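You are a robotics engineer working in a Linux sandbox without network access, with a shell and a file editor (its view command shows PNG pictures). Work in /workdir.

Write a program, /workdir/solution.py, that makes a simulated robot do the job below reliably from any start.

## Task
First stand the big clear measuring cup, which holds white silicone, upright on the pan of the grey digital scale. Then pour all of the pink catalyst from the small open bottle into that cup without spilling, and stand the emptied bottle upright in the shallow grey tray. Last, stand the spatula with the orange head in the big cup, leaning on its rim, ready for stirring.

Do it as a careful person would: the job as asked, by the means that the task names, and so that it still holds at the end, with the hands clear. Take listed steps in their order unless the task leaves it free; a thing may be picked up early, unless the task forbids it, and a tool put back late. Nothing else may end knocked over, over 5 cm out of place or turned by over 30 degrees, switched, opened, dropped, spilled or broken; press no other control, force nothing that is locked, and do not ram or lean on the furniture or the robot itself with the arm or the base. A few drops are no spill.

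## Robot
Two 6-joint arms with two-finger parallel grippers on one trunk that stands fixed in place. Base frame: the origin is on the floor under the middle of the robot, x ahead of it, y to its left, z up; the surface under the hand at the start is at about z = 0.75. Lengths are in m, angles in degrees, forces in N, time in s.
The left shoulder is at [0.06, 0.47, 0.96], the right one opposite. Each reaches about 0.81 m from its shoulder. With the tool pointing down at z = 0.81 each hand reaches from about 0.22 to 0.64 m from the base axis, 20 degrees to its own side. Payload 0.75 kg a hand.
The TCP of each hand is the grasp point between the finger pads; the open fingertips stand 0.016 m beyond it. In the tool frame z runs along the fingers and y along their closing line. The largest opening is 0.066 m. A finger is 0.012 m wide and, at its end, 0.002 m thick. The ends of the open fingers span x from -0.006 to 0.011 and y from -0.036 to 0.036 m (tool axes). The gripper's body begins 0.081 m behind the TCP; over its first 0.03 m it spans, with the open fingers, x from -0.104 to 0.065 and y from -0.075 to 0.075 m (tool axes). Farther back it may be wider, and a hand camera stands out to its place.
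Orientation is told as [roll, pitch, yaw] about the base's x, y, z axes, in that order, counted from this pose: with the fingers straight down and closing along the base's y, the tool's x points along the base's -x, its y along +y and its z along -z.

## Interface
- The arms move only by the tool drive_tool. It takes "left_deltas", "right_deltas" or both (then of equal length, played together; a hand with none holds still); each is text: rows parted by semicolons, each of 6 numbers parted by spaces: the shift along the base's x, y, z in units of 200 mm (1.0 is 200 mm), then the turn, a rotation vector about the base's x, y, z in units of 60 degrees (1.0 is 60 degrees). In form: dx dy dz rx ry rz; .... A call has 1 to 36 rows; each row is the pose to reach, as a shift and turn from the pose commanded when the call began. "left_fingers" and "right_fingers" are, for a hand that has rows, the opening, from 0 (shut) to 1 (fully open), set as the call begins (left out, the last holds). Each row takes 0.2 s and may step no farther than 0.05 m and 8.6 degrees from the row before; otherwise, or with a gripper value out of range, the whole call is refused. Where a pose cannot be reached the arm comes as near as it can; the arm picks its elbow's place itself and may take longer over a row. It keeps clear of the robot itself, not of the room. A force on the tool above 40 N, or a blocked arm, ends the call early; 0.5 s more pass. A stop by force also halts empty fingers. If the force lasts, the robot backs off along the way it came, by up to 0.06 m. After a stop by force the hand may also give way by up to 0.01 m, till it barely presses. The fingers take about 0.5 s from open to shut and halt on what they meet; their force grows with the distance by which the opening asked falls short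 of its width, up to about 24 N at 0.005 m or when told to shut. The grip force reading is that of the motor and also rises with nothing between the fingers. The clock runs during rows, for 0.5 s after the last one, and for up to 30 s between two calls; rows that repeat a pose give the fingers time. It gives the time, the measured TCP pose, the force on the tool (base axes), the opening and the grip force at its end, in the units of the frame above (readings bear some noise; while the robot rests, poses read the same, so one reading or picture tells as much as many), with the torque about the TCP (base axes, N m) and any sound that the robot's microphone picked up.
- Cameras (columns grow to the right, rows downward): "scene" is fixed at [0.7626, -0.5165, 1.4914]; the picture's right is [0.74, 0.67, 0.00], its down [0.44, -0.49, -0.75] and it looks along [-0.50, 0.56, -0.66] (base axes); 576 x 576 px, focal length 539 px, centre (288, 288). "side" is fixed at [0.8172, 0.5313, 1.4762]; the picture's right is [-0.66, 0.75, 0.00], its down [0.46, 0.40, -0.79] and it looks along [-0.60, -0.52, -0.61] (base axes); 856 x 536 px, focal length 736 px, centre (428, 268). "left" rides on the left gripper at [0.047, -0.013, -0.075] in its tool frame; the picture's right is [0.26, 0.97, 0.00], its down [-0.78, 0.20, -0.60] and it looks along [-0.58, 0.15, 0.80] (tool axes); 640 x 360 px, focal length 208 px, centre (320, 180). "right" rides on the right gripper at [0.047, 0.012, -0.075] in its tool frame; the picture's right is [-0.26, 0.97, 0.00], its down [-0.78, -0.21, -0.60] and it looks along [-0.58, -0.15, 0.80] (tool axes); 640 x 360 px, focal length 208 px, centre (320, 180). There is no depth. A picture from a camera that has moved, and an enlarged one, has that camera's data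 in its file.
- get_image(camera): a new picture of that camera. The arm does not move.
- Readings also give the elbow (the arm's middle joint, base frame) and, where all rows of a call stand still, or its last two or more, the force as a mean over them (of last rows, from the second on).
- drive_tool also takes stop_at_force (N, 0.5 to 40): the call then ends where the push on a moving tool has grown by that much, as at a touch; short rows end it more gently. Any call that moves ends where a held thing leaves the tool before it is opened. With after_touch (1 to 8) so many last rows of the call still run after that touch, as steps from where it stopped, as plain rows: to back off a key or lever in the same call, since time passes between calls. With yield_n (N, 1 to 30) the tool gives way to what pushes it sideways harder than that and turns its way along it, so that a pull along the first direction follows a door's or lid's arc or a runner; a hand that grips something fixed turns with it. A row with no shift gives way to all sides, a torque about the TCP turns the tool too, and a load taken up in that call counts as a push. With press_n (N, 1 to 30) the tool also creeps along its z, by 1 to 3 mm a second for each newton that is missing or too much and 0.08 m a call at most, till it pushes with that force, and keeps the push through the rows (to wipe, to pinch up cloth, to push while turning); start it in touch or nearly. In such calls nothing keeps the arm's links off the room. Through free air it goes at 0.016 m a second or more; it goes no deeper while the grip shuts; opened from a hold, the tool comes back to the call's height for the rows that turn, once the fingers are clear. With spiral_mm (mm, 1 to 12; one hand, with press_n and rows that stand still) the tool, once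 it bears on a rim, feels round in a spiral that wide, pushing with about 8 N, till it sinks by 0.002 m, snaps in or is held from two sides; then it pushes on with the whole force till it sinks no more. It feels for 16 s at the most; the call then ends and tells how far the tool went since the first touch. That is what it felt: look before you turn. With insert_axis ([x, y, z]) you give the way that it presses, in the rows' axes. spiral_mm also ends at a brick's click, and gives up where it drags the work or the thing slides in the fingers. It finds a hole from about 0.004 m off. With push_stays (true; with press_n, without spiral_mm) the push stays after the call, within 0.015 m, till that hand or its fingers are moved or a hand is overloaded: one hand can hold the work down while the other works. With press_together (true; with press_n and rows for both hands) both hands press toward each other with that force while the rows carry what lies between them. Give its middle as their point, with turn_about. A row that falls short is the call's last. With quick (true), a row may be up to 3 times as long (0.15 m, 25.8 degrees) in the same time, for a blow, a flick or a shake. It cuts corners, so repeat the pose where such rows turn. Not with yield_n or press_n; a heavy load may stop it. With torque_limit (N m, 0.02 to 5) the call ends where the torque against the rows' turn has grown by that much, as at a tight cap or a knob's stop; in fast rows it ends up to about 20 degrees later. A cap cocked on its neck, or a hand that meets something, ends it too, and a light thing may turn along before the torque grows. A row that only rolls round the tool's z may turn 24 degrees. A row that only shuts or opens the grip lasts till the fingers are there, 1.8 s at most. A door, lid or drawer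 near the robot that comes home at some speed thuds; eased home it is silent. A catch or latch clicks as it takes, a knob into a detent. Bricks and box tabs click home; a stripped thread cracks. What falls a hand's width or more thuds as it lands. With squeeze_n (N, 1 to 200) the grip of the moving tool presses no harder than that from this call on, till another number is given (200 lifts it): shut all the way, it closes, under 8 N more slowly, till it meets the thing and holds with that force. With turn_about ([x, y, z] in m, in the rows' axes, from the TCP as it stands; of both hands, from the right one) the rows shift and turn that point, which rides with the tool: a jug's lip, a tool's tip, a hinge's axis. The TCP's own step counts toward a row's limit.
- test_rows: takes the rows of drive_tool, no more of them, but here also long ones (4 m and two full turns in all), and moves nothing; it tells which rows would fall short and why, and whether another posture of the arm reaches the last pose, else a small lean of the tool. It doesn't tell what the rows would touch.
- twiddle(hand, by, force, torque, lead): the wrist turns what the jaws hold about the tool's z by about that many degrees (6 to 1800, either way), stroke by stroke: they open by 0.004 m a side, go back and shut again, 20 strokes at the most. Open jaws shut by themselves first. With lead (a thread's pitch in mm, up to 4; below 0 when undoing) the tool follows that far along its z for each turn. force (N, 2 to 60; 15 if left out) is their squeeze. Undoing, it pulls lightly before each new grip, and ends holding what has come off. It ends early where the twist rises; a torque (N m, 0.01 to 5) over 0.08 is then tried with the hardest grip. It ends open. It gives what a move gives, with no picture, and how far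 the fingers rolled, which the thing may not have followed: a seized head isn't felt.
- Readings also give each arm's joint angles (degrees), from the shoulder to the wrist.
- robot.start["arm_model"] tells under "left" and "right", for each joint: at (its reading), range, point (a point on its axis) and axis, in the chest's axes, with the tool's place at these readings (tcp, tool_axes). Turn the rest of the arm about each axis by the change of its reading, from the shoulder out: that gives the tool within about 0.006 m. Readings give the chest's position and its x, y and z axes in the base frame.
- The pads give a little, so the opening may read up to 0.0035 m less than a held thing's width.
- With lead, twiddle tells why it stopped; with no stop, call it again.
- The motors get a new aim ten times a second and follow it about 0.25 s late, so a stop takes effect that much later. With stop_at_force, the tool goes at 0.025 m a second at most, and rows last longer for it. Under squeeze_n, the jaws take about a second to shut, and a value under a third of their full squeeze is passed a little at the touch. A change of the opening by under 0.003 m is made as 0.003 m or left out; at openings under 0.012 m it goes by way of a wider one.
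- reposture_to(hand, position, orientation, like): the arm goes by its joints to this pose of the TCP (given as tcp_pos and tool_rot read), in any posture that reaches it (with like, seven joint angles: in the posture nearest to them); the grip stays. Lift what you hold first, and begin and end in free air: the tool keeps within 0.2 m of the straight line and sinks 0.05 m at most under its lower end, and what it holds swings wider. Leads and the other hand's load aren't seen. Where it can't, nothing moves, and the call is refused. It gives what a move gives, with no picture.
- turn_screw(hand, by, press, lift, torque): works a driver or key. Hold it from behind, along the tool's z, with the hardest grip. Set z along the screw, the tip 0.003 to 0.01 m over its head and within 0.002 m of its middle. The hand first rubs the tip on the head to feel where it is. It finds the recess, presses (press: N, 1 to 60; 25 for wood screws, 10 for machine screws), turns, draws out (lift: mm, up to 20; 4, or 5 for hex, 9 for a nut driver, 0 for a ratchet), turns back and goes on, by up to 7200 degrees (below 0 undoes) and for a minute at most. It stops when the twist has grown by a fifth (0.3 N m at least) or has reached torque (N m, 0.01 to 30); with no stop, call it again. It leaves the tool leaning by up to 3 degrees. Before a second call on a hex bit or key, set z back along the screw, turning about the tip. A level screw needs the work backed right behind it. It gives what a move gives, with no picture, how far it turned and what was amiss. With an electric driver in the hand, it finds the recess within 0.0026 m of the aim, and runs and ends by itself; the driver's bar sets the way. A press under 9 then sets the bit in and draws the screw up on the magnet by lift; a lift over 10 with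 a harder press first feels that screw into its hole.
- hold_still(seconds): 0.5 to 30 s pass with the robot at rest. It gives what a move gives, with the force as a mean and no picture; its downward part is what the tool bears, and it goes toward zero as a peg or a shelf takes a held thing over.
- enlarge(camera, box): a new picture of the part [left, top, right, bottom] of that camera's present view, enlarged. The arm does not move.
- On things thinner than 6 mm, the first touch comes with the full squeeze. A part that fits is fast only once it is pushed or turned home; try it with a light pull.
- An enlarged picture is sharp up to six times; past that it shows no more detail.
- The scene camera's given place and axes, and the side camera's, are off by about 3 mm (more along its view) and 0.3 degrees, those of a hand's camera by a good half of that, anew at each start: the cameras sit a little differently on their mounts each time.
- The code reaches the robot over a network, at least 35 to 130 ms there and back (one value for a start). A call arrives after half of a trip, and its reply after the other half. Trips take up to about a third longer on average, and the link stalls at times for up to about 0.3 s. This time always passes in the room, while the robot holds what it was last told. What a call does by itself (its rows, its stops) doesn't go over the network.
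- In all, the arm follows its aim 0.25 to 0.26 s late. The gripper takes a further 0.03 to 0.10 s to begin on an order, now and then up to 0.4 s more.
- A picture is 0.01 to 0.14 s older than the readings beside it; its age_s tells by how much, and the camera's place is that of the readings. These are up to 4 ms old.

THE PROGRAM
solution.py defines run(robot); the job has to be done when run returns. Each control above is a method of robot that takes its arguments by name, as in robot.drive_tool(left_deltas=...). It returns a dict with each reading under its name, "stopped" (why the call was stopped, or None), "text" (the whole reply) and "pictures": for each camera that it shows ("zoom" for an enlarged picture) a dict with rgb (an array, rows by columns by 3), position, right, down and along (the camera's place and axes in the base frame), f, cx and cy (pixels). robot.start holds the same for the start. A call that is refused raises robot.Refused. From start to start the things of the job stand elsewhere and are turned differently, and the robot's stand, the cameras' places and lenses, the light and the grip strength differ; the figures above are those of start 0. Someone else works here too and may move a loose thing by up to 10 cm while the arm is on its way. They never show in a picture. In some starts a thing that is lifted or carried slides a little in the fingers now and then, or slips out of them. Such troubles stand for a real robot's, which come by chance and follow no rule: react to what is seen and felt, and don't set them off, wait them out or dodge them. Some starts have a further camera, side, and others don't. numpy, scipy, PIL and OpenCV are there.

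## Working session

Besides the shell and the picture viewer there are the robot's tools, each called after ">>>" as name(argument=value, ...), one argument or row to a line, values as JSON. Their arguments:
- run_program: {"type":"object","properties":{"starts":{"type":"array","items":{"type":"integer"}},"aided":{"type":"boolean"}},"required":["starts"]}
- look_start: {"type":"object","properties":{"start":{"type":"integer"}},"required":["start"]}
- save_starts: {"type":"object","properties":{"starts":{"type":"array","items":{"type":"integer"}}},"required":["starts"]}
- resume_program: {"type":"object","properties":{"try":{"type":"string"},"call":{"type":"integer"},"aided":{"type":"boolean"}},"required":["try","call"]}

Start 0 reads:
t: 0.0
left_tcp_pos: [0.3022, 0.1856, 1.148]
left_tool_rot: [0.5, 0.4, 0.0]
left_contact_force: [0.3, 0.8, 0.2]
left_moment: [-0.04, -0.03, 0.0]
left_gripper_width: 0.066
left_finger_force: 0.0
left_joint angles: [49.6, 6.2, 0.0, 65.2, 0.0, 109.3, 49.6]
left_elbow: [0.1189, 0.4001, 1.2521]
right_tcp_pos: [0.2763, -0.0877, 1.1168]
right_tool_rot: [-0.6, 0.3, 0.1]
right_contact_force: [0.1, -0.1, -1.1]
right_moment: [0.05, -0.01, -0.02]
right_gripper_width: 0.066
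right_finger_force: 0.0
right_joint angles: [60.5, 19.7, 0.0, 52.0, 0.0, 109.1, 60.4]
right_elbow: [0.1368, -0.3332, 1.2219]
chest position: [0.0, -0.0, 0.96]
chest axes: [[1.0, -0.0002, 0.0], [0.0002, 1.0, 0.0], [0.0, 0.0, 1.0]]
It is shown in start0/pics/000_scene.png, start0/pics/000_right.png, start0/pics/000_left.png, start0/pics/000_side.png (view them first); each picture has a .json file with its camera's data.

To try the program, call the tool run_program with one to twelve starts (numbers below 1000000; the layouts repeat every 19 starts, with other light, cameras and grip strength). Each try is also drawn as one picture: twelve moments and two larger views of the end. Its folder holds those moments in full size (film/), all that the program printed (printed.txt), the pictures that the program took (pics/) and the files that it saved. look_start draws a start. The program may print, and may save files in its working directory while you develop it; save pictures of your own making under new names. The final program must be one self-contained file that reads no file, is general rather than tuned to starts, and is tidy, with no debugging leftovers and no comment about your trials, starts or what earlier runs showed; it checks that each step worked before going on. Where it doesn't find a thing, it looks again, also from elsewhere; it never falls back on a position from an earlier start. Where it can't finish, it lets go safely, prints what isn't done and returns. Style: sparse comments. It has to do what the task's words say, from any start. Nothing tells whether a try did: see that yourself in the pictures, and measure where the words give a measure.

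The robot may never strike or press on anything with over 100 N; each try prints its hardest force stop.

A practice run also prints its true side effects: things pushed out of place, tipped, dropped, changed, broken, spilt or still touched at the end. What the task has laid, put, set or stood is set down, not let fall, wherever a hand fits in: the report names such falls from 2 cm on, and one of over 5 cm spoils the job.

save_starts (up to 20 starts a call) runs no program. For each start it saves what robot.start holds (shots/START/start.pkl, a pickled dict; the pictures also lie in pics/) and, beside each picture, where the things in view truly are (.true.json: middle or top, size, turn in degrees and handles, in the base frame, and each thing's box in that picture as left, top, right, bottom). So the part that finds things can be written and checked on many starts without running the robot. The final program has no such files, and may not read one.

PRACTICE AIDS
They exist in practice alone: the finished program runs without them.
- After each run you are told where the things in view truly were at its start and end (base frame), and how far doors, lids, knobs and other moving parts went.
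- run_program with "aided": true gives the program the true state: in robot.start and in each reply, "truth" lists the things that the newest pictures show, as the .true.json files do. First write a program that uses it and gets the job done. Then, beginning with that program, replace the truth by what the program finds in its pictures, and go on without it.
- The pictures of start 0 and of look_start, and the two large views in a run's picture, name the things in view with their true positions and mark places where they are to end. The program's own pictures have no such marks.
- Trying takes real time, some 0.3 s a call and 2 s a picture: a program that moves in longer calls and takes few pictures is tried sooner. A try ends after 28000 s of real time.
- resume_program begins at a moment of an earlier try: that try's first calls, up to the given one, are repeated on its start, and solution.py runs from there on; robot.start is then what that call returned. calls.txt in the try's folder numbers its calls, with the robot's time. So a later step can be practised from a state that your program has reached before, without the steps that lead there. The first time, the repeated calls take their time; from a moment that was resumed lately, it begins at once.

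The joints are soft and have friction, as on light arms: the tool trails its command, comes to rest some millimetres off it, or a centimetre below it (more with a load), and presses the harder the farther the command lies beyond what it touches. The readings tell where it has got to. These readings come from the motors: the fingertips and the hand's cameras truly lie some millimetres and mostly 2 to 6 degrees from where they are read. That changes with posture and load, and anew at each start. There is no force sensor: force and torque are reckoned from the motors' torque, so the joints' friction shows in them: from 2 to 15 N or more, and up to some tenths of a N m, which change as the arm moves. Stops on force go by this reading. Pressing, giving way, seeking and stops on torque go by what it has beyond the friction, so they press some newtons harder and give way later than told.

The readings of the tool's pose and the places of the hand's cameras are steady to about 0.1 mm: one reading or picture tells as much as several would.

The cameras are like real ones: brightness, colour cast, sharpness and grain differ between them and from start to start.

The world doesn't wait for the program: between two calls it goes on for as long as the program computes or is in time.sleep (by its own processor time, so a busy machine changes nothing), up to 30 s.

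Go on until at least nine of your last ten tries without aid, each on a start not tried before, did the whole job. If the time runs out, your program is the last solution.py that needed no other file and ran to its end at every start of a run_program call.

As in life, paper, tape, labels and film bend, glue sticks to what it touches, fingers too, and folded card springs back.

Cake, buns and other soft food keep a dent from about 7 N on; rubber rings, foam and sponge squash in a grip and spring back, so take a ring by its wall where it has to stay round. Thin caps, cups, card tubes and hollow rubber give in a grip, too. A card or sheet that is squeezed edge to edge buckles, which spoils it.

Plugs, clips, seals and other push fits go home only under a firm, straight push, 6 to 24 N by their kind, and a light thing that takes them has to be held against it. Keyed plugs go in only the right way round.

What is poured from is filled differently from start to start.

```bash
cd /workdir; ls -laR . | head -50; cat start0/pics/*.json; nproc; free -g; python3 -c "import numpy, scipy, cv2, PIL; print(numpy.__version__, scipy.__version__, cv2.__version__, PIL.__version__)"; pip list 2>/dev/null
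```

```text
.:
total 16
drwxr-xr-x  4 agent agent 4096 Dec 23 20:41 .
drwxr-xr-x 22 root  root  4096 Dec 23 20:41 ..
drwxr-xr-x  2 agent agent 4096 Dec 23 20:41 pics
drwxr-xr-x  3 agent agent 4096 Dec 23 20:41 start0

./pics:
total 8
drwxr-xr-x 2 agent agent 4096 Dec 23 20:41 .
drwxr-xr-x 4 agent agent 4096 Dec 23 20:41 ..

./start0:
total 12
drwxr-xr-x 3 agent agent 4096 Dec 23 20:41 .
drwxr-xr-x 4 agent agent 4096 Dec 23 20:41 ..
drwxr-xr-x 2 agent agent 4096 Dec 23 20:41 pics

./start0/pics:
total 1872
drwxr-xr-x 2 agent agent   4096 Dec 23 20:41 .
drwxr-xr-x 3 agent agent   4096 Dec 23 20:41 ..
-rw-r--r-- 1 agent agent    197 Jan  1  1970 000_left.json
-rw-r--r-- 1 agent agent 309476 Jan  1  1970 000_left.png
-rw-r--r-- 1 agent agent    200 Jan  1  1970 000_right.json
-rw-r--r-- 1 agent agent 328215 Jan  1  1970 000_right.png
-rw-r--r-- 1 agent agent    196 Jan  1  1970 000_scene.json
-rw-r--r-- 1 agent agent 497563 Jan  1  1970 000_scene.png
-rw-r--r-- 1 agent agent    196 Jan  1  1970 000_side.json
-rw-r--r-- 1 agent agent 746267 Jan  1  1970 000_side.png
{"position": [0.2555, 0.1725, 1.2242], "right": [-0.2548, 0.967, 0.0104], "down": [0.7801, 0.1991, 0.5932], "along": [0.5714, 0.1592, -0.8051], "f": 207.7, "cx": 320.0, "cy": 180.0, "age_s": 0.039}{"position": [0.2307, -0.0748, 1.1926], "right": [0.2548, 0.9669, -0.0128], "down": [0.7795, -0.1976, 0.5945], "along": [0.5722, -0.1614, -0.804], "f": 207.7, "cx": 320.0, "cy": 180.0, "age_s": 0.034}{"position": [0.7626, -0.5165, 1.4914], "right": [0.7444, 0.6677, 0.0], "down": [0.4407, -0.4913, -0.7512], "along": [-0.5016, 0.5592, -0.66], "f": 538.7, "cx": 288.0, "cy": 288.0, "age_s": 0.023}{"position": [0.8172, 0.5313, 1.4762], "right": [-0.6581, 0.7529, 0.0], "down": [0.4575, 0.3999, -0.7942], "along": [-0.598, -0.5227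, -0.6077], "f": 736.3, "cx": 428.0, "cy": 268.0, "age_s": 0.02}2
               total        used        free      shared  buff/cache   available
Mem:               3           0           3           0           0           3
Swap:              0           0           0
2.3.5 1.16.1 4.12.0 12.3.0
```

View /workdir/start0/pics/000_scene.png

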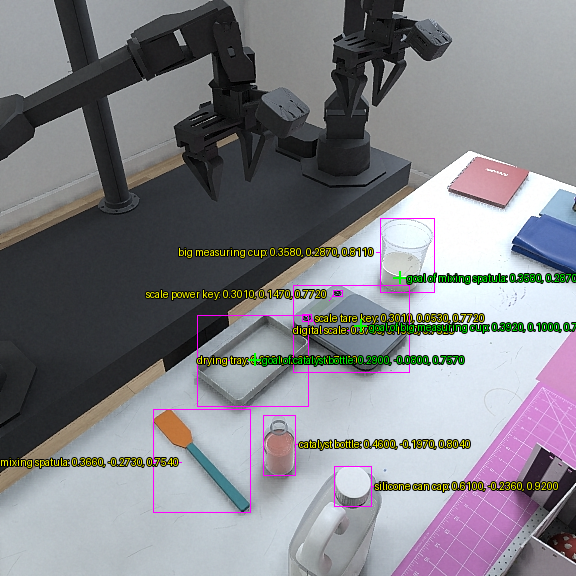

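View /workdir/start0/pics/000_side.png

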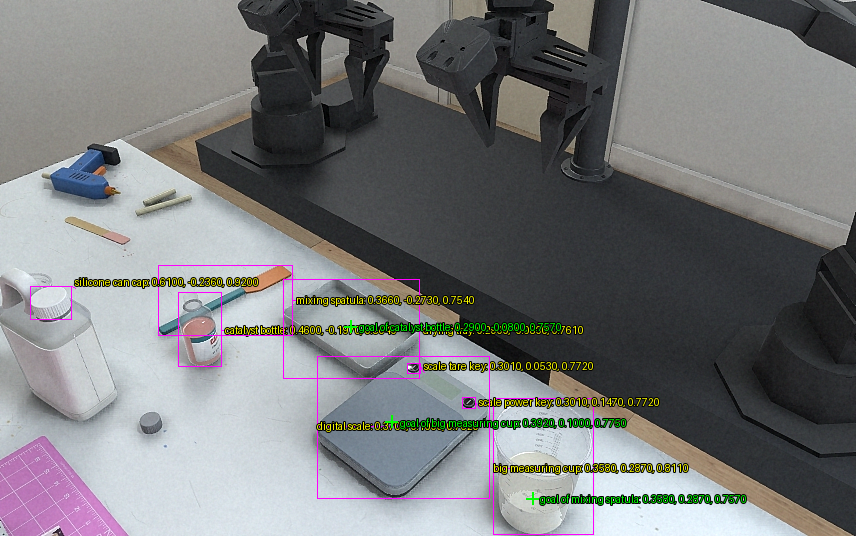

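View /workdir/start0/pics/000_left.png

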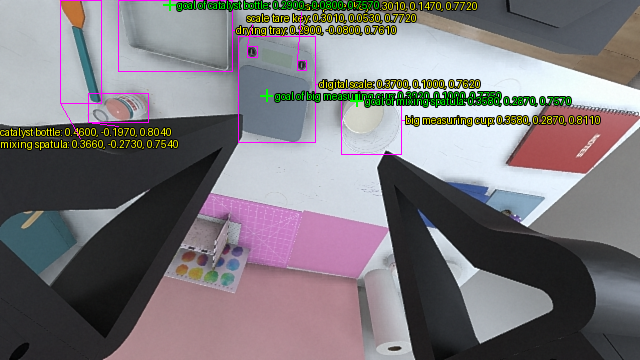

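View /workdir/start0/pics/000_right.png

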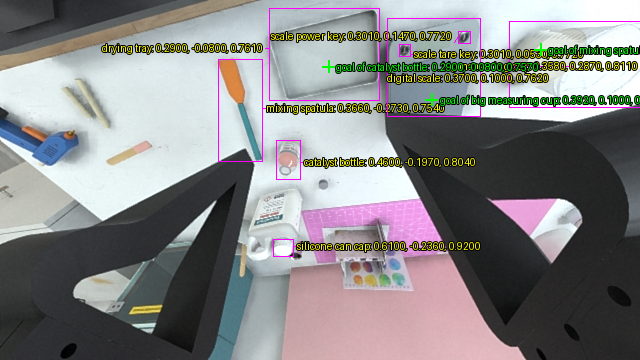

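>>> save_starts(
  starts=[0,1,2,3,4,5,6,7,8,9,10,11,12,13,14,15,16,17,18],
)

```text
shots/0: start.pkl, pics/000_scene.true.json, pics/000_right.true.json, pics/000_left.true.json, pics/000_side.true.json
shots/1: start.pkl, pics/000_scene.true.json, pics/000_right.true.json, pics/000_left.true.json, pics/000_side.true.json
shots/2: start.pkl, pics/000_scene.true.json, pics/000_right.true.json, pics/000_left.true.json, pics/000_side.true.json
shots/3: start.pkl, pics/000_scene.true.json, pics/000_right.true.json, pics/000_left.true.json, pics/000_side.true.json
shots/4: start.pkl, pics/000_scene.true.json, pics/000_right.true.json, pics/000_left.true.json, pics/000_side.true.json
shots/5: start.pkl, pics/000_scene.true.json, pics/000_right.true.json, pics/000_left.true.json, pics/000_side.true.json
shots/6: start.pkl, pics/000_scene.true.json, pics/000_right.true.json, pics/000_left.true.json, pics/000_side.true.json
shots/7: start.pkl, pics/000_scene.true.json, pics/000_right.true.json, pics/000_left.true.json, pics/000_side.true.json
shots/8: start.pkl, pics/000_scene.true.json, pics/000_right.true.json, pics/000_left.true.json, pics/000_side.true.json
shots/9: start.pkl, pics/000_scene.true.json, pics/000_right.true.json, pics/000_left.true.json, pics/000_side.true.json
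shots/10: start.pkl, pics/000_scene.true.json, pics/000_right.true.json, pics/000_left.true.json, pics/000_side.true.json
shots/11: start.pkl, pics/000_scene.true.json, pics/000_right.true.json, pics/000_left.true.json, pics/000_side.true.json
shots/12: start.pkl, pics/000_scene.true.json, pics/000_right.true.json, pics/000_left.true.json, pics/000_side.true.json
shots/13: start.pkl, pics/000_scene.true.json, pics/000_right.true.json, pics/000_left.true.json, pics/000_side.true.json
shots/14: start.pkl, pics/000_scene.true.json, pics/000_right.true.json, pics/000_left.true.json, pics/000_side.true.json
shots/15: start.pkl, pics/000_scene.true.json, pics/000_right.true.json, pics/000_left.true.json, pics/000_side.true.json
shots/16: start.pkl, pics/000_scene.true.json, pics/000_right.true.json, pics/000_left.true.json, pics/000_side.true.json
shots/17: start.pkl, pics/000_scene.true.json, pics/000_right.true.json, pics/000_left.true.json, pics/000_side.true.json
shots/18: start.pkl, pics/000_scene.true.json, pics/000_right.true.json, pics/000_left.true.json, pics/000_side.true.json
```

```bash
cd /workdir; ls shots/0 shots/0/pics; cat shots/0/pics/000_scene.true.json; echo; python3 -c "
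import pickle
d=pickle.load(open('shots/0/start.pkl','rb'))
for k,v in d.items():
    if k=='pictures':
        for c,p in v.items(): print(c,{a:(b if a!='rgb' else b.shape) for a,b in p.items()})
    else: print(k,repr(v))
"
```

```text
shots/0:
pics
start.pkl

shots/0/pics:
000_left.json
000_left.png
000_left.true.json
000_right.json
000_right.png
000_right.true.json
000_scene.json
000_scene.png
000_scene.true.json
000_side.json
000_side.png
000_side.true.json
{"time_s": 0.0, "things": [{"name": "big measuring cup", "centre": [0.358, 0.287, 0.811], "size": [0.098, 0.098, 0.122], "yaw": -55.0, "tilt": 0, "foot_top_z": [0.75, 0.872], "box": [380, 218, 434, 292]}, {"name": "scale pan", "top": [0.392, 0.1, 0.775], "size": [0.124, 0.12], "yaw": -88.0}, {"name": "catalyst bottle", "centre": [0.46, -0.197, 0.804], "size": [0.045, 0.045, 0.108], "yaw": -126.0, "tilt": 0, "foot_top_z": [0.75, 0.858], "box": [263, 415, 295, 475]}, {"name": "drying tray", "centre": [0.29, -0.08, 0.761], "size": [0.18, 0.11, 0.022], "yaw": -90.0, "tilt": 0, "foot_top_z": [0.75, 0.772], "box": [197, 315, 308, 406]}, {"name": "mixing spatula", "centre": [0.366, -0.273, 0.754], "size": [0.22, 0.034, 0.008], "yaw": 175.0, "tilt": 0, "foot_top_z": [0.75, 0.758], "box": [153, 409, 250, 512]}, {"name": "scale tare key", "centre": [0.301, 0.053, 0.772], "handles": [[0.301, 0.053, 0.773]], "moves": "slides", "axis": [0.0, 0.0, -1.0], "now": -0.0, "shut_open": [0.0, 0.002], "box": [302, 314, 311, 321]}, {"name": "scale power key", "centre": [0.301, 0.147, 0.772], "handles": [[0.301, 0.147, 0.773]], "moves": "slides", "axis": [0.0, 0.0, -1.0], "now": -0.0, "shut_open": [0.0, 0.002], "box": [333, 290, 342, 296]}, {"name": "digital scale", "centre": [0.37, 0.1, 0.762], "size": [0.145, 0.185, 0.025], "yaw": -90.0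, "tilt": 0, "foot_top_z": [0.75, 0.775], "box": [293, 285, 409, 372]}, {"name": "silicone can cap", "centre": [0.61, -0.236, 0.92], "size": [0.04, 0.04, 0.018], "yaw": -82.0, "tilt": 0, "foot_top_z": [0.911, 0.929], "box": [334, 466, 371, 506]}]}
stopped None
text 't: 0.0\nleft_tcp_pos: [0.3022, 0.1856, 1.148]\nleft_tool_rot: [0.5, 0.4, 0.0]\nleft_contact_force: [0.3, 0.8, 0.2]\nleft_moment: [-0.04, -0.03, 0.0]\nleft_gripper_width: 0.066\nleft_finger_force: 0.0\nleft_joint angles: [49.6, 6.2, 0.0, 65.2, 0.0, 109.3, 49.6]\nleft_elbow: [0.1189, 0.4001, 1.2521]\nright_tcp_pos: [0.2763, -0.0877, 1.1168]\nright_tool_rot: [-0.6, 0.3, 0.1]\nright_contact_force: [0.1, -0.1, -1.1]\nright_moment: [0.05, -0.01, -0.02]\nright_gripper_width: 0.066\nright_finger_force: 0.0\nright_joint angles: [60.5, 19.7, 0.0, 52.0, 0.0, 109.1, 60.4]\nright_elbow: [0.1368, -0.3332, 1.2219]\nchest position: [0.0, -0.0, 0.96]\nchest axes: [[1.0, -0.0002, 0.0], [0.0002, 1.0, 0.0], [0.0, 0.0, 1.0]]'
t 0.0
left_tcp_pos [0.3022, 0.1856, 1.148]
left_tool_rot [0.5, 0.4, 0.0]
left_contact_force [0.3, 0.8, 0.2]
left_moment [-0.04, -0.03, 0.0]
left_gripper_width 0.066
left_finger_force 0.0
left_joint angles [49.6, 6.2, 0.0, 65.2, 0.0, 109.3, 49.6]
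left_elbow [0.1189, 0.4001, 1.2521]
right_tcp_pos [0.2763, -0.0877, 1.1168]
right_tool_rot [-0.6, 0.3, 0.1]
right_contact_force [0.1, -0.1, -1.1]
right_moment [0.05, -0.01, -0.02]
right_gripper_width 0.066
right_finger_force 0.0
right_joint angles [60.5, 19.7, 0.0, 52.0, 0.0, 109.1, 60.4]
right_elbow [0.1368, -0.3332, 1.2219]
chest position [0.0, -0.0, 0.96]
chest axes [[1.0, -0.0002, 0.0], [0.0002, 1.0, 0.0], [0.0, 0.0, 1.0]]
scene {'position': array([ 0.7626, -0.5165,  1.4914]), 'right': array([0.7444, 0.6677, 0.    ]), 'down': array([ 0.4407, -0.4913, -0.7512]), 'along': array([-0.5016,  0.5592, -0.66  ]), 'f': 538.7, 'cx': 288.0, 'cy': 288.0, 'age_s': 0.023, 'rgb': (576, 576, 3)}
right {'position': array([ 0.2307, -0.0748,  1.1926]), 'right': array([ 0.2548,  0.9669, -0.0128]), 'down': array([ 0.7795, -0.1976,  0.5945]), 'along': array([ 0.5722, -0.1614, -0.804 ]), 'f': 207.7, 'cx': 320.0, 'cy': 180.0, 'age_s': 0.034, 'rgb': (360, 640, 3)}
left {'position': array([0.2555, 0.1725, 1.2242]), 'right': array([-0.2548,  0.967 ,  0.0104]), 'down': array([0.7801, 0.1991, 0.5932]), 'along': array([ 0.5714,  0.1592, -0.8051]), 'f': 207.7, 'cx': 320.0, 'cy': 180.0, 'age_s': 0.039, 'rgb': (360, 640, 3)}
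side {'position': array([0.8172, 0.5313, 1.4762]), 'right': array([-0.6581,  0.7529,  0.    ]), 'down': array([ 0.4575,  0.3999, -0.7942]), 'along': array([-0.598 , -0.5227, -0.6077]), 'f': 736.3, 'cx': 428.0, 'cy': 268.0, 'age_s': 0.02, 'rgb': (536, 856, 3)}
arm_model {'left': {'at': [49.63, 6.17, 0.0, 65.19, -0.02, 109.32, 49.56], 'range': [[-175.0, 175.0], [-104.0, 70.0], [0.0, 0.0], [2.0, 178.0], [-175.0, 175.0], [-105.0, 126.0], [-175.0, 175.0]], 'point': [[0.06, 0.47, -0.048], [0.06, 0.47, 0.0], [0.06, 0.47, 0.0], [0.1192, 0.4003, 0.2919], [0.242, 0.2559, 0.3558], [0.3034, 0.1837, 0.3877], [0.3026, 0.1847, 0.283]], 'axis': [[0.0, 0.0, -1.0], [0.7619, 0.6477, 0.0], [0.0, 0.0, 0.0], [0.7619, 0.6477, 0.0], [-0.6137, 0.722, -0.3196], [0.7619, 0.6477, 0.0003], [0.0075, -0.0093, 0.9999]], 'slides': [False, False, False, False, False, False, False], 'tcp': [0.3019, 0.1856, 0.188], 'tool_axes': [[-1.0, 0.0003, 0.0067], [0.0004, 1.0, 0.0093], [-0.0067, 0.0093, -0.9999]]}, 'right': {'at': [60.49, 19.69, 0.0, 52.01, 0.02, 109.05, 60.35], 'range': [[-175.0, 175.0], [-104.0, 70.0], [0.0, 0.0], [2.0, 178.0], [-175.0, 175.0], [-105.0, 126.0], [-175.0, 175.0]], 'point': [[0.06, -0.47, -0.0481], [0.06, -0.47, 0.0], [0.06, -0.47, 0.0], [0.1374, -0.3332, 0.2624], [0.2309, -0.168, 0.3252], [0.2777, -0.0853, 0.3566], [0.277, -0.0865, 0.2519]], 'axis': [[0.0, 0.0, 1.0], [-0.8703, 0.4925, 0.0], [0.0, 0.0, 0.0], [-0.8703, 0.4925, 0.0], [0.4676, 0.8263, 0.314], [-0.8704, 0.4924, 0.0003], [-0.0067, -0.0112, -0.9999]], 'slides': [False, False, False, False, False, False, False], 'tcp': [0.2764, -0.0876, 0.1569], 'tool_axes': [[-1.0, -0.0018, 0.0059], [-0.0019, 0.9999, -0.0112], [-0.0059, -0.0112, -0.9999]]}}
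```

```bash
cd /workdir; cat > show_truth.py <<'E'
import json,glob,sys,pickle
for s in range(19):
    d=pickle.load(open(f'shots/{s}/start.pkl','rb'))
    th={}
    for f in glob.glob(f'shots/{s}/pics/*.true.json'):
        for t in json.load(open(f))['things']: th[t['name']]=t
    print('---',s,list(d['pictures']), d['left_tcp_pos'],d['right_tcp_pos'],d['chest position'],d['arm_model']['left']['point'][1],d['pictures']['scene']['position'],d['pictures']['scene']['f'],d['pictures']['scene']['rgb'].shape,d['pictures']['left']['f'])
    for n,t in sorted(th.items()):
        if 'key' in n: continue
        print('   ',n,t.get('centre',t.get('top')),t.get('size'),t.get('yaw'),t.get('foot_top_z'))
E
python3 show_truth.py
```

```text
--- 0 ['scene', 'right', 'left', 'side'] [0.3022, 0.1856, 1.148] [0.2763, -0.0877, 1.1168] [0.0, -0.0, 0.96] [0.06, 0.47, 0.0] [ 0.7626 -0.5165  1.4914] 538.7 (576, 576, 3) 207.7
    big measuring cup [0.358, 0.287, 0.811] [0.098, 0.098, 0.122] -55.0 [0.75, 0.872]
    catalyst bottle [0.46, -0.197, 0.804] [0.045, 0.045, 0.108] -126.0 [0.75, 0.858]
    digital scale [0.37, 0.1, 0.762] [0.145, 0.185, 0.025] -90.0 [0.75, 0.775]
    drying tray [0.29, -0.08, 0.761] [0.18, 0.11, 0.022] -90.0 [0.75, 0.772]
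    mixing spatula [0.366, -0.273, 0.754] [0.22, 0.034, 0.008] 175.0 [0.75, 0.758]
    scale pan [0.392, 0.1, 0.775] [0.124, 0.12] -88.0 None
    silicone can cap [0.61, -0.236, 0.92] [0.04, 0.04, 0.018] -82.0 [0.911, 0.929]
--- 1 ['scene', 'right', 'left', 'side'] [0.2861, 0.2097, 1.1185] [0.283, -0.0649, 1.1164] [-0.0, 0.0001, 0.9602] [0.06, 0.47, 0.0] [0.5299 0.7664 1.4632] 716.7 (576, 576, 3) 207.7
    big measuring cup [0.449, 0.359, 0.811] [0.098, 0.098, 0.122] 70.0 [0.75, 0.872]
    catalyst bottle [0.414, -0.042, 0.804] [0.045, 0.045, 0.108] 171.0 [0.75, 0.858]
    digital scale [0.37, 0.1, 0.762] [0.145, 0.185, 0.025] -90.0 [0.75, 0.775]
    drying tray [0.29, -0.08, 0.761] [0.18, 0.11, 0.022] -90.0 [0.75, 0.772]
    mixing spatula [0.314, -0.274, 0.754] [0.22, 0.034, 0.008] -136.0 [0.75, 0.758]
    scale pan [0.392, 0.1, 0.775] [0.124, 0.12] -88.0 None
    silicone can cap [0.61, -0.236, 0.92] [0.04, 0.04, 0.018] -82.0 [0.911, 0.929]
--- 2 ['scene', 'right', 'left', 'side'] [0.3034, 0.2888, 1.1492] [0.3007, -0.4705, 1.1579] [0.0001, -0.0001, 0.9598] [0.06, 0.47, 0.0] [ 0.8335 -0.5763  1.5522] 509.7 (576, 576, 3) 207.7
    big measuring cup [0.363, 0.437, 0.811] [0.098, 0.098, 0.122] 78.0 [0.75, 0.872]
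    catalyst bottle [0.539, -0.015, 0.804] [0.045, 0.045, 0.108] -154.0 [0.75, 0.858]
    digital scale [0.37, 0.15, 0.762] [0.145, 0.185, 0.025] -90.0 [0.75, 0.775]
    drying tray [0.326, -0.003, 0.761] [0.18, 0.11, 0.022] 1.0 [0.75, 0.772]
    hot glue stick [0.27, -0.555, 0.755] [0.062, 0.011, 0.011] -2.0 [0.75, 0.761]
    mixing spatula [0.414, -0.24, 0.754] [0.22, 0.034, 0.008] -9.0 [0.75, 0.758]
    scale pan [0.392, 0.15, 0.775] [0.124, 0.12] -88.0 None
    used stick with cured rubber on it [0.4, -0.55, 0.751] [0.15, 0.019, 0.003] -78.0 [0.75, 0.753]
--- 3 ['scene', 'right', 'left', 'side'] [0.3303, 0.2574, 1.1187] [0.2878, -0.0413, 1.1176] [0.0001, -0.0, 0.9601] [0.06, 0.47, 0.0] [ 0.8741 -0.5988  1.4381] 560.8 (576, 576, 3) 207.7
    big measuring cup [0.283, 0.321, 0.811] [0.098, 0.098, 0.122] -17.0 [0.75, 0.872]
    catalyst bottle [0.47, -0.04, 0.804] [0.045, 0.045, 0.108] -135.0 [0.75, 0.858]
    digital scale [0.32, 0.05, 0.762] [0.145, 0.185, 0.025] -90.0 [0.75, 0.775]
    drying tray [0.298, -0.126, 0.761] [0.18, 0.11, 0.022] -1.0 [0.75, 0.772]
    mixing spatula [0.361, -0.346, 0.754] [0.22, 0.034, 0.008] 65.0 [0.75, 0.758]
    scale pan [0.342, 0.05, 0.775] [0.124, 0.12] -88.0 None
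    silicone can cap [0.56, -0.286, 0.92] [0.04, 0.04, 0.018] -82.0 [0.911, 0.929]
--- 4 ['scene', 'right', 'left', 'side'] [0.3143, 0.2765, 1.1189] [0.2847, -0.0573, 1.1169] [-0.0, -0.0001, 0.96] [0.06, 0.47, 0.0] [ 0.9316 -0.2777  1.6693] 562.7 (576, 576, 3) 207.7
    big measuring cup [0.468, 0.412, 0.811] [0.098, 0.098, 0.122] 40.0 [0.75, 0.872]
    catalyst bottle [0.502, -0.075, 0.804] [0.045, 0.045, 0.108] -4.0 [0.75, 0.858]
    digital scale [0.42, 0.15, 0.762] [0.145, 0.185, 0.025] -90.0 [0.75, 0.775]
    drying tray [0.325, -0.022, 0.761] [0.18, 0.11, 0.022] 15.0 [0.75, 0.772]
    mixing spatula [0.499, -0.264, 0.754] [0.22, 0.034, 0.008] -162.0 [0.75, 0.758]
    scale pan [0.442, 0.15, 0.775] [0.124, 0.12] -88.0 None
    silicone can cap [0.66, -0.186, 0.92] [0.04, 0.04, 0.018] -82.0 [0.911, 0.929]
--- 5 ['scene', 'right', 'left', 'side'] [0.2694, 0.1081, 1.1469] [0.2766, -0.0877, 1.1174] [0.0002, 0.0001, 0.9598] [0.06, 0.47, 0.0] [0.9293 0.1743 1.6757] 623.9 (576, 576, 3) 207.7
    big measuring cup [0.517, 0.29, 0.811] [0.098, 0.098, 0.122] -73.0 [0.75, 0.872]
    catalyst bottle [0.593, -0.148, 0.804] [0.045, 0.045, 0.108] 74.0 [0.75, 0.858]
    digital scale [0.47, 0.1, 0.762] [0.145, 0.185, 0.025] -90.0 [0.75, 0.775]
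    drying tray [0.363, -0.112, 0.761] [0.18, 0.11, 0.022] -45.0 [0.75, 0.772]
    mixing spatula [0.492, -0.263, 0.754] [0.22, 0.034, 0.008] -171.0 [0.75, 0.758]
    scale pan [0.492, 0.1, 0.775] [0.124, 0.12] -88.0 None
--- 6 ['scene', 'right', 'left', 'side'] [0.2591, 0.1308, 1.1181] [0.2791, -0.0801, 1.1169] [0.0002, -0.0001, 0.96] [0.06, 0.47, 0.0] [ 0.3395 -0.752   1.4995] 570.6 (576, 576, 3) 207.7
    big measuring cup [0.443, 0.26, 0.811] [0.098, 0.098, 0.122] 70.0 [0.75, 0.872]
    catalyst bottle [0.454, -0.047, 0.804] [0.045, 0.045, 0.108] -75.0 [0.75, 0.858]
    digital scale [0.42, 0.1, 0.762] [0.145, 0.185, 0.025] -90.0 [0.75, 0.775]
    drying tray [0.308, -0.079, 0.761] [0.18, 0.11, 0.022] 175.0 [0.75, 0.772]
    mixing spatula [0.416, -0.306, 0.754] [0.22, 0.034, 0.008] -7.0 [0.75, 0.758]
    scale pan [0.442, 0.1, 0.775] [0.124, 0.12] -88.0 None
--- 7 ['scene', 'right', 'left', 'side'] [0.2695, 0.1085, 1.1488] [0.2638, -0.1199, 1.1179] [-0.0, 0.0001, 0.9599] [0.06, 0.47, 0.0] [0.6344 0.4035 1.7326] 587.4 (576, 576, 3) 207.7
    big measuring cup [0.404, 0.28, 0.811] [0.098, 0.098, 0.122] -14.0 [0.75, 0.872]
    catalyst bottle [0.495, -0.13, 0.804] [0.045, 0.045, 0.108] -125.0 [0.75, 0.858]
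    digital scale [0.37, 0.1, 0.762] [0.145, 0.185, 0.025] -90.0 [0.75, 0.775]
    drying tray [0.335, -0.109, 0.761] [0.18, 0.11, 0.022] -42.0 [0.75, 0.772]
    mixing spatula [0.433, -0.356, 0.754] [0.22, 0.034, 0.008] -115.0 [0.75, 0.758]
    scale pan [0.392, 0.1, 0.775] [0.124, 0.12] -88.0 None
    silicone can cap [0.61, -0.236, 0.92] [0.04, 0.04, 0.018] -82.0 [0.911, 0.929]
--- 8 ['scene', 'right', 'left', 'side'] [0.2642, 0.1197, 1.1182] [0.28, -0.0763, 1.1175] [-0.0, 0.0, 0.9599] [0.06, 0.47, 0.0] [ 0.6819 -0.5813  1.6354] 564.0 (576, 576, 3) 207.7
    big measuring cup [0.486, 0.244, 0.811] [0.098, 0.098, 0.122] 167.0 [0.75, 0.872]
    catalyst bottle [0.544, -0.073, 0.804] [0.045, 0.045, 0.108] -124.0 [0.75, 0.858]
    digital scale [0.37, 0.05, 0.762] [0.145, 0.185, 0.025] -90.0 [0.75, 0.775]
    drying tray [0.409, -0.137, 0.761] [0.18, 0.11, 0.022] 101.0 [0.75, 0.772]
    mixing spatula [0.281, -0.357, 0.754] [0.22, 0.034, 0.008] -55.0 [0.75, 0.758]
    scale pan [0.392, 0.05, 0.775] [0.124, 0.12] -88.0 None
    silicone can cap [0.61, -0.286, 0.92] [0.04, 0.04, 0.018] -82.0 [0.911, 0.929]
--- 9 ['scene', 'right', 'left', 'side'] [0.3655, 0.4178, 1.1189] [0.3005, -0.4699, 1.1586] [-0.0002, 0.0, 0.96] [0.06, 0.47, 0.0] [ 0.8963 -0.4297  1.5696] 452.8 (576, 576, 3) 207.7
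    big measuring cup [0.302, 0.36, 0.811] [0.098, 0.098, 0.122] -105.0 [0.75, 0.872]
    catalyst bottle [0.506, 0.091, 0.804] [0.045, 0.045, 0.108] 121.0 [0.75, 0.858]
    digital scale [0.37, 0.15, 0.762] [0.145, 0.185, 0.025] -90.0 [0.75, 0.775]
    drying tray [0.365, -0.024, 0.761] [0.18, 0.11, 0.022] -9.0 [0.75, 0.772]
    hot glue stick [0.27, -0.555, 0.755] [0.062, 0.011, 0.011] -2.0 [0.75, 0.761]
    mixing spatula [0.353, -0.187, 0.754] [0.22, 0.034, 0.008] -171.0 [0.75, 0.758]
    scale pan [0.392, 0.15, 0.775] [0.124, 0.12] -88.0 None
    used stick with cured rubber on it [0.4, -0.55, 0.751] [0.15, 0.019, 0.003] -78.0 [0.75, 0.753]
--- 10 ['scene', 'right', 'left', 'side'] [0.2645, 0.1202, 1.118] [0.2706, -0.1044, 1.1173] [0.0, 0.0002, 0.9601] [0.06, 0.47, 0.0] [ 0.7583 -0.4968  1.6321] 497.8 (576, 576, 3) 207.7
    big measuring cup [0.322, 0.272, 0.811] [0.098, 0.098, 0.122] 116.0 [0.75, 0.872]
    catalyst bottle [0.425, -0.048, 0.804] [0.045, 0.045, 0.108] 72.0 [0.75, 0.858]
    digital scale [0.37, 0.1, 0.762] [0.145, 0.185, 0.025] -90.0 [0.75, 0.775]
    drying tray [0.373, -0.161, 0.761] [0.18, 0.11, 0.022] -11.0 [0.75, 0.772]
    mixing spatula [0.445, -0.326, 0.754] [0.22, 0.034, 0.008] -172.0 [0.75, 0.758]
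    scale pan [0.392, 0.1, 0.775] [0.124, 0.12] -88.0 None
    silicone can cap [0.61, -0.236, 0.92] [0.04, 0.04, 0.018] -82.0 [0.911, 0.929]
--- 11 ['scene', 'right', 'left', 'side'] [0.3064, 0.1787, 1.1182] [0.268, -0.11, 1.1174] [0.0001, 0.0001, 0.9602] [0.06, 0.47, 0.0] [0.9037 0.408  1.4665] 693.3 (576, 576, 3) 207.7
    big measuring cup [0.516, 0.272, 0.811] [0.098, 0.098, 0.122] -69.0 [0.75, 0.872]
    catalyst bottle [0.501, -0.09, 0.804] [0.045, 0.045, 0.108] 34.0 [0.75, 0.858]
    digital scale [0.37, 0.1, 0.762] [0.145, 0.185, 0.025] -90.0 [0.75, 0.775]
    drying tray [0.301, -0.087, 0.761] [0.18, 0.11, 0.022] 87.0 [0.75, 0.772]
    mixing spatula [0.296, -0.307, 0.754] [0.22, 0.034, 0.008] 77.0 [0.75, 0.758]
    scale pan [0.392, 0.1, 0.775] [0.124, 0.12] -88.0 None
    silicone can cap [0.61, -0.236, 0.92] [0.04, 0.04, 0.018] -82.0 [0.911, 0.929]
--- 12 ['scene', 'right', 'left', 'side'] [0.3023, 0.1849, 1.1188] [0.2782, -0.0826, 1.1169] [-0.0, 0.0002, 0.96] [0.06, 0.47, 0.0] [ 0.848  -0.4405  1.6832] 493.9 (576, 576, 3) 207.7
    big measuring cup [0.374, 0.285, 0.811] [0.098, 0.098, 0.122] -124.0 [0.75, 0.872]
    catalyst bottle [0.534, -0.045, 0.804] [0.045, 0.045, 0.108] -112.0 [0.75, 0.858]
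    digital scale [0.47, 0.1, 0.762] [0.145, 0.185, 0.025] -90.0 [0.75, 0.775]
    drying tray [0.381, -0.092, 0.761] [0.18, 0.11, 0.022] -177.0 [0.75, 0.772]
    mixing spatula [0.532, -0.301, 0.754] [0.22, 0.034, 0.008] -127.0 [0.75, 0.758]
    scale pan [0.492, 0.1, 0.775] [0.124, 0.12] -88.0 None
--- 13 ['scene', 'right', 'left', 'side'] [0.2975, 0.193, 1.1181] [0.2749, -0.0937, 1.1169] [-0.0, -0.0, 0.9601] [0.06, 0.47, 0.0] [0.8176 0.3278 1.7163] 574.9 (576, 576, 3) 207.7
    big measuring cup [0.497, 0.342, 0.811] [0.098, 0.098, 0.122] 44.0 [0.75, 0.872]
    catalyst bottle [0.542, -0.132, 0.804] [0.045, 0.045, 0.108] -103.0 [0.75, 0.858]
    digital scale [0.42, 0.1, 0.762] [0.145, 0.185, 0.025] -90.0 [0.75, 0.775]
    drying tray [0.322, -0.083, 0.761] [0.18, 0.11, 0.022] 15.0 [0.75, 0.772]
    mixing spatula [0.393, -0.338, 0.754] [0.22, 0.034, 0.008] -36.0 [0.75, 0.758]
    scale pan [0.442, 0.1, 0.775] [0.124, 0.12] -88.0 None
--- 14 ['scene', 'right', 'left', 'side'] [0.2881, 0.2069, 1.1186] [0.2731, -0.0967, 1.1169] [0.0001, 0.0003, 0.9599] [0.06, 0.47, 0.0] [0.6977 0.458  1.7095] 584.8 (576, 576, 3) 207.7
    big measuring cup [0.396, 0.301, 0.811] [0.098, 0.098, 0.122] -17.0 [0.75, 0.872]
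    catalyst bottle [0.533, -0.089, 0.804] [0.045, 0.045, 0.108] -126.0 [0.75, 0.858]
    digital scale [0.42, 0.1, 0.762] [0.145, 0.185, 0.025] -90.0 [0.75, 0.775]
    drying tray [0.326, -0.078, 0.761] [0.18, 0.11, 0.022] 0.0 [0.75, 0.772]
    mixing spatula [0.478, -0.3, 0.754] [0.22, 0.034, 0.008] 129.0 [0.75, 0.758]
    scale pan [0.442, 0.1, 0.775] [0.124, 0.12] -88.0 None
--- 15 ['scene', 'right', 'left', 'side'] [0.2649, 0.1192, 1.1172] [0.283, -0.0641, 1.1173] [-0.0001, 0.0001, 0.9601] [0.06, 0.47, 0.0] [0.7176 0.758  1.4533] 641.3 (576, 576, 3) 207.7
    big measuring cup [0.432, 0.336, 0.811] [0.098, 0.098, 0.122] -102.0 [0.75, 0.872]
    catalyst bottle [0.471, -0.156, 0.804] [0.045, 0.045, 0.108] -107.0 [0.75, 0.858]
    digital scale [0.42, 0.05, 0.762] [0.145, 0.185, 0.025] -90.0 [0.75, 0.775]
    drying tray [0.286, -0.163, 0.761] [0.18, 0.11, 0.022] -91.0 [0.75, 0.772]
    mixing spatula [0.481, -0.298, 0.754] [0.22, 0.034, 0.008] 8.0 [0.75, 0.758]
    scale pan [0.442, 0.05, 0.775] [0.124, 0.12] -88.0 None
--- 16 ['scene', 'right', 'left', 'side'] [0.3074, 0.1768, 1.1188] [0.2747, -0.0933, 1.1166] [0.0001, -0.0001, 0.9601] [0.06, 0.47, 0.0] [0.5827 0.6993 1.4417] 542.2 (576, 576, 3) 207.7
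    big measuring cup [0.306, 0.301, 0.811] [0.098, 0.098, 0.122] 13.0 [0.75, 0.872]
    catalyst bottle [0.574, -0.036, 0.804] [0.045, 0.045, 0.108] 147.0 [0.75, 0.858]
    digital scale [0.42, 0.1, 0.762] [0.145, 0.185, 0.025] -90.0 [0.75, 0.775]
    drying tray [0.32, -0.095, 0.761] [0.18, 0.11, 0.022] 157.0 [0.75, 0.772]
    mixing spatula [0.332, -0.315, 0.754] [0.22, 0.034, 0.008] -75.0 [0.75, 0.758]
    scale pan [0.442, 0.1, 0.775] [0.124, 0.12] -88.0 None
--- 17 ['scene', 'right', 'left', 'side'] [0.296, 0.1952, 1.1183] [0.2809, -0.0746, 1.1173] [0.0, -0.0001, 0.9599] [0.06, 0.47, 0.0] [0.6026 0.8077 1.4992] 634.5 (576, 576, 3) 207.7
    big measuring cup [0.315, 0.381, 0.811] [0.098, 0.098, 0.122] 43.0 [0.75, 0.872]
    catalyst bottle [0.491, -0.134, 0.804] [0.045, 0.045, 0.108] -101.0 [0.75, 0.858]
    digital scale [0.37, 0.1, 0.762] [0.145, 0.185, 0.025] -90.0 [0.75, 0.775]
    drying tray [0.305, -0.052, 0.761] [0.18, 0.11, 0.022] 6.0 [0.75, 0.772]
    mixing spatula [0.436, -0.248, 0.754] [0.22, 0.034, 0.008] 23.0 [0.75, 0.758]
    scale pan [0.392, 0.1, 0.775] [0.124, 0.12] -88.0 None
    silicone can cap [0.61, -0.236, 0.92] [0.04, 0.04, 0.018] -82.0 [0.911, 0.929]
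--- 18 ['scene', 'right', 'left', 'side'] [0.3069, 0.1775, 1.1185] [0.2722, -0.0993, 1.1174] [0.0001, -0.0002, 0.9599] [0.06, 0.47, 0.0] [0.8222 0.4511 1.5437] 670.6 (576, 576, 3) 207.7
    big measuring cup [0.433, 0.278, 0.811] [0.098, 0.098, 0.122] 108.0 [0.75, 0.872]
    catalyst bottle [0.562, -0.004, 0.804] [0.045, 0.045, 0.108] -70.0 [0.75, 0.858]
    digital scale [0.42, 0.1, 0.762] [0.145, 0.185, 0.025] -90.0 [0.75, 0.775]
    drying tray [0.32, -0.103, 0.761] [0.18, 0.11, 0.022] -162.0 [0.75, 0.772]
    mixing spatula [0.362, -0.289, 0.754] [0.22, 0.034, 0.008] 179.0 [0.75, 0.758]
    scale pan [0.442, 0.1, 0.775] [0.124, 0.12] -88.0 None
```

```bash
cd /workdir; mkdir -p my; python3 -c "
import pickle,cv2,numpy as np
ims=[]
for s in range(19):
    d=pickle.load(open(f'shots/{s}/start.pkl','rb'))
    im=cv2.resize(d['pictures']['scene']['rgb'][:,:,::-1],(576,576))
    cv2.putText(im,str(s),(10,40),0,1.2,(0,255,255),2)
    ims.append(im)
while len(ims)%6: ims.append(ims[0]*0)
for k in range(0,len(ims),6):
    cv2.imwrite(f'my/sc{k//6}.png',np.vstack([np.hstack(ims[k:k+3]),np.hstack(ims[k+3:k+6])]))
"
```

```text
(no output)
```

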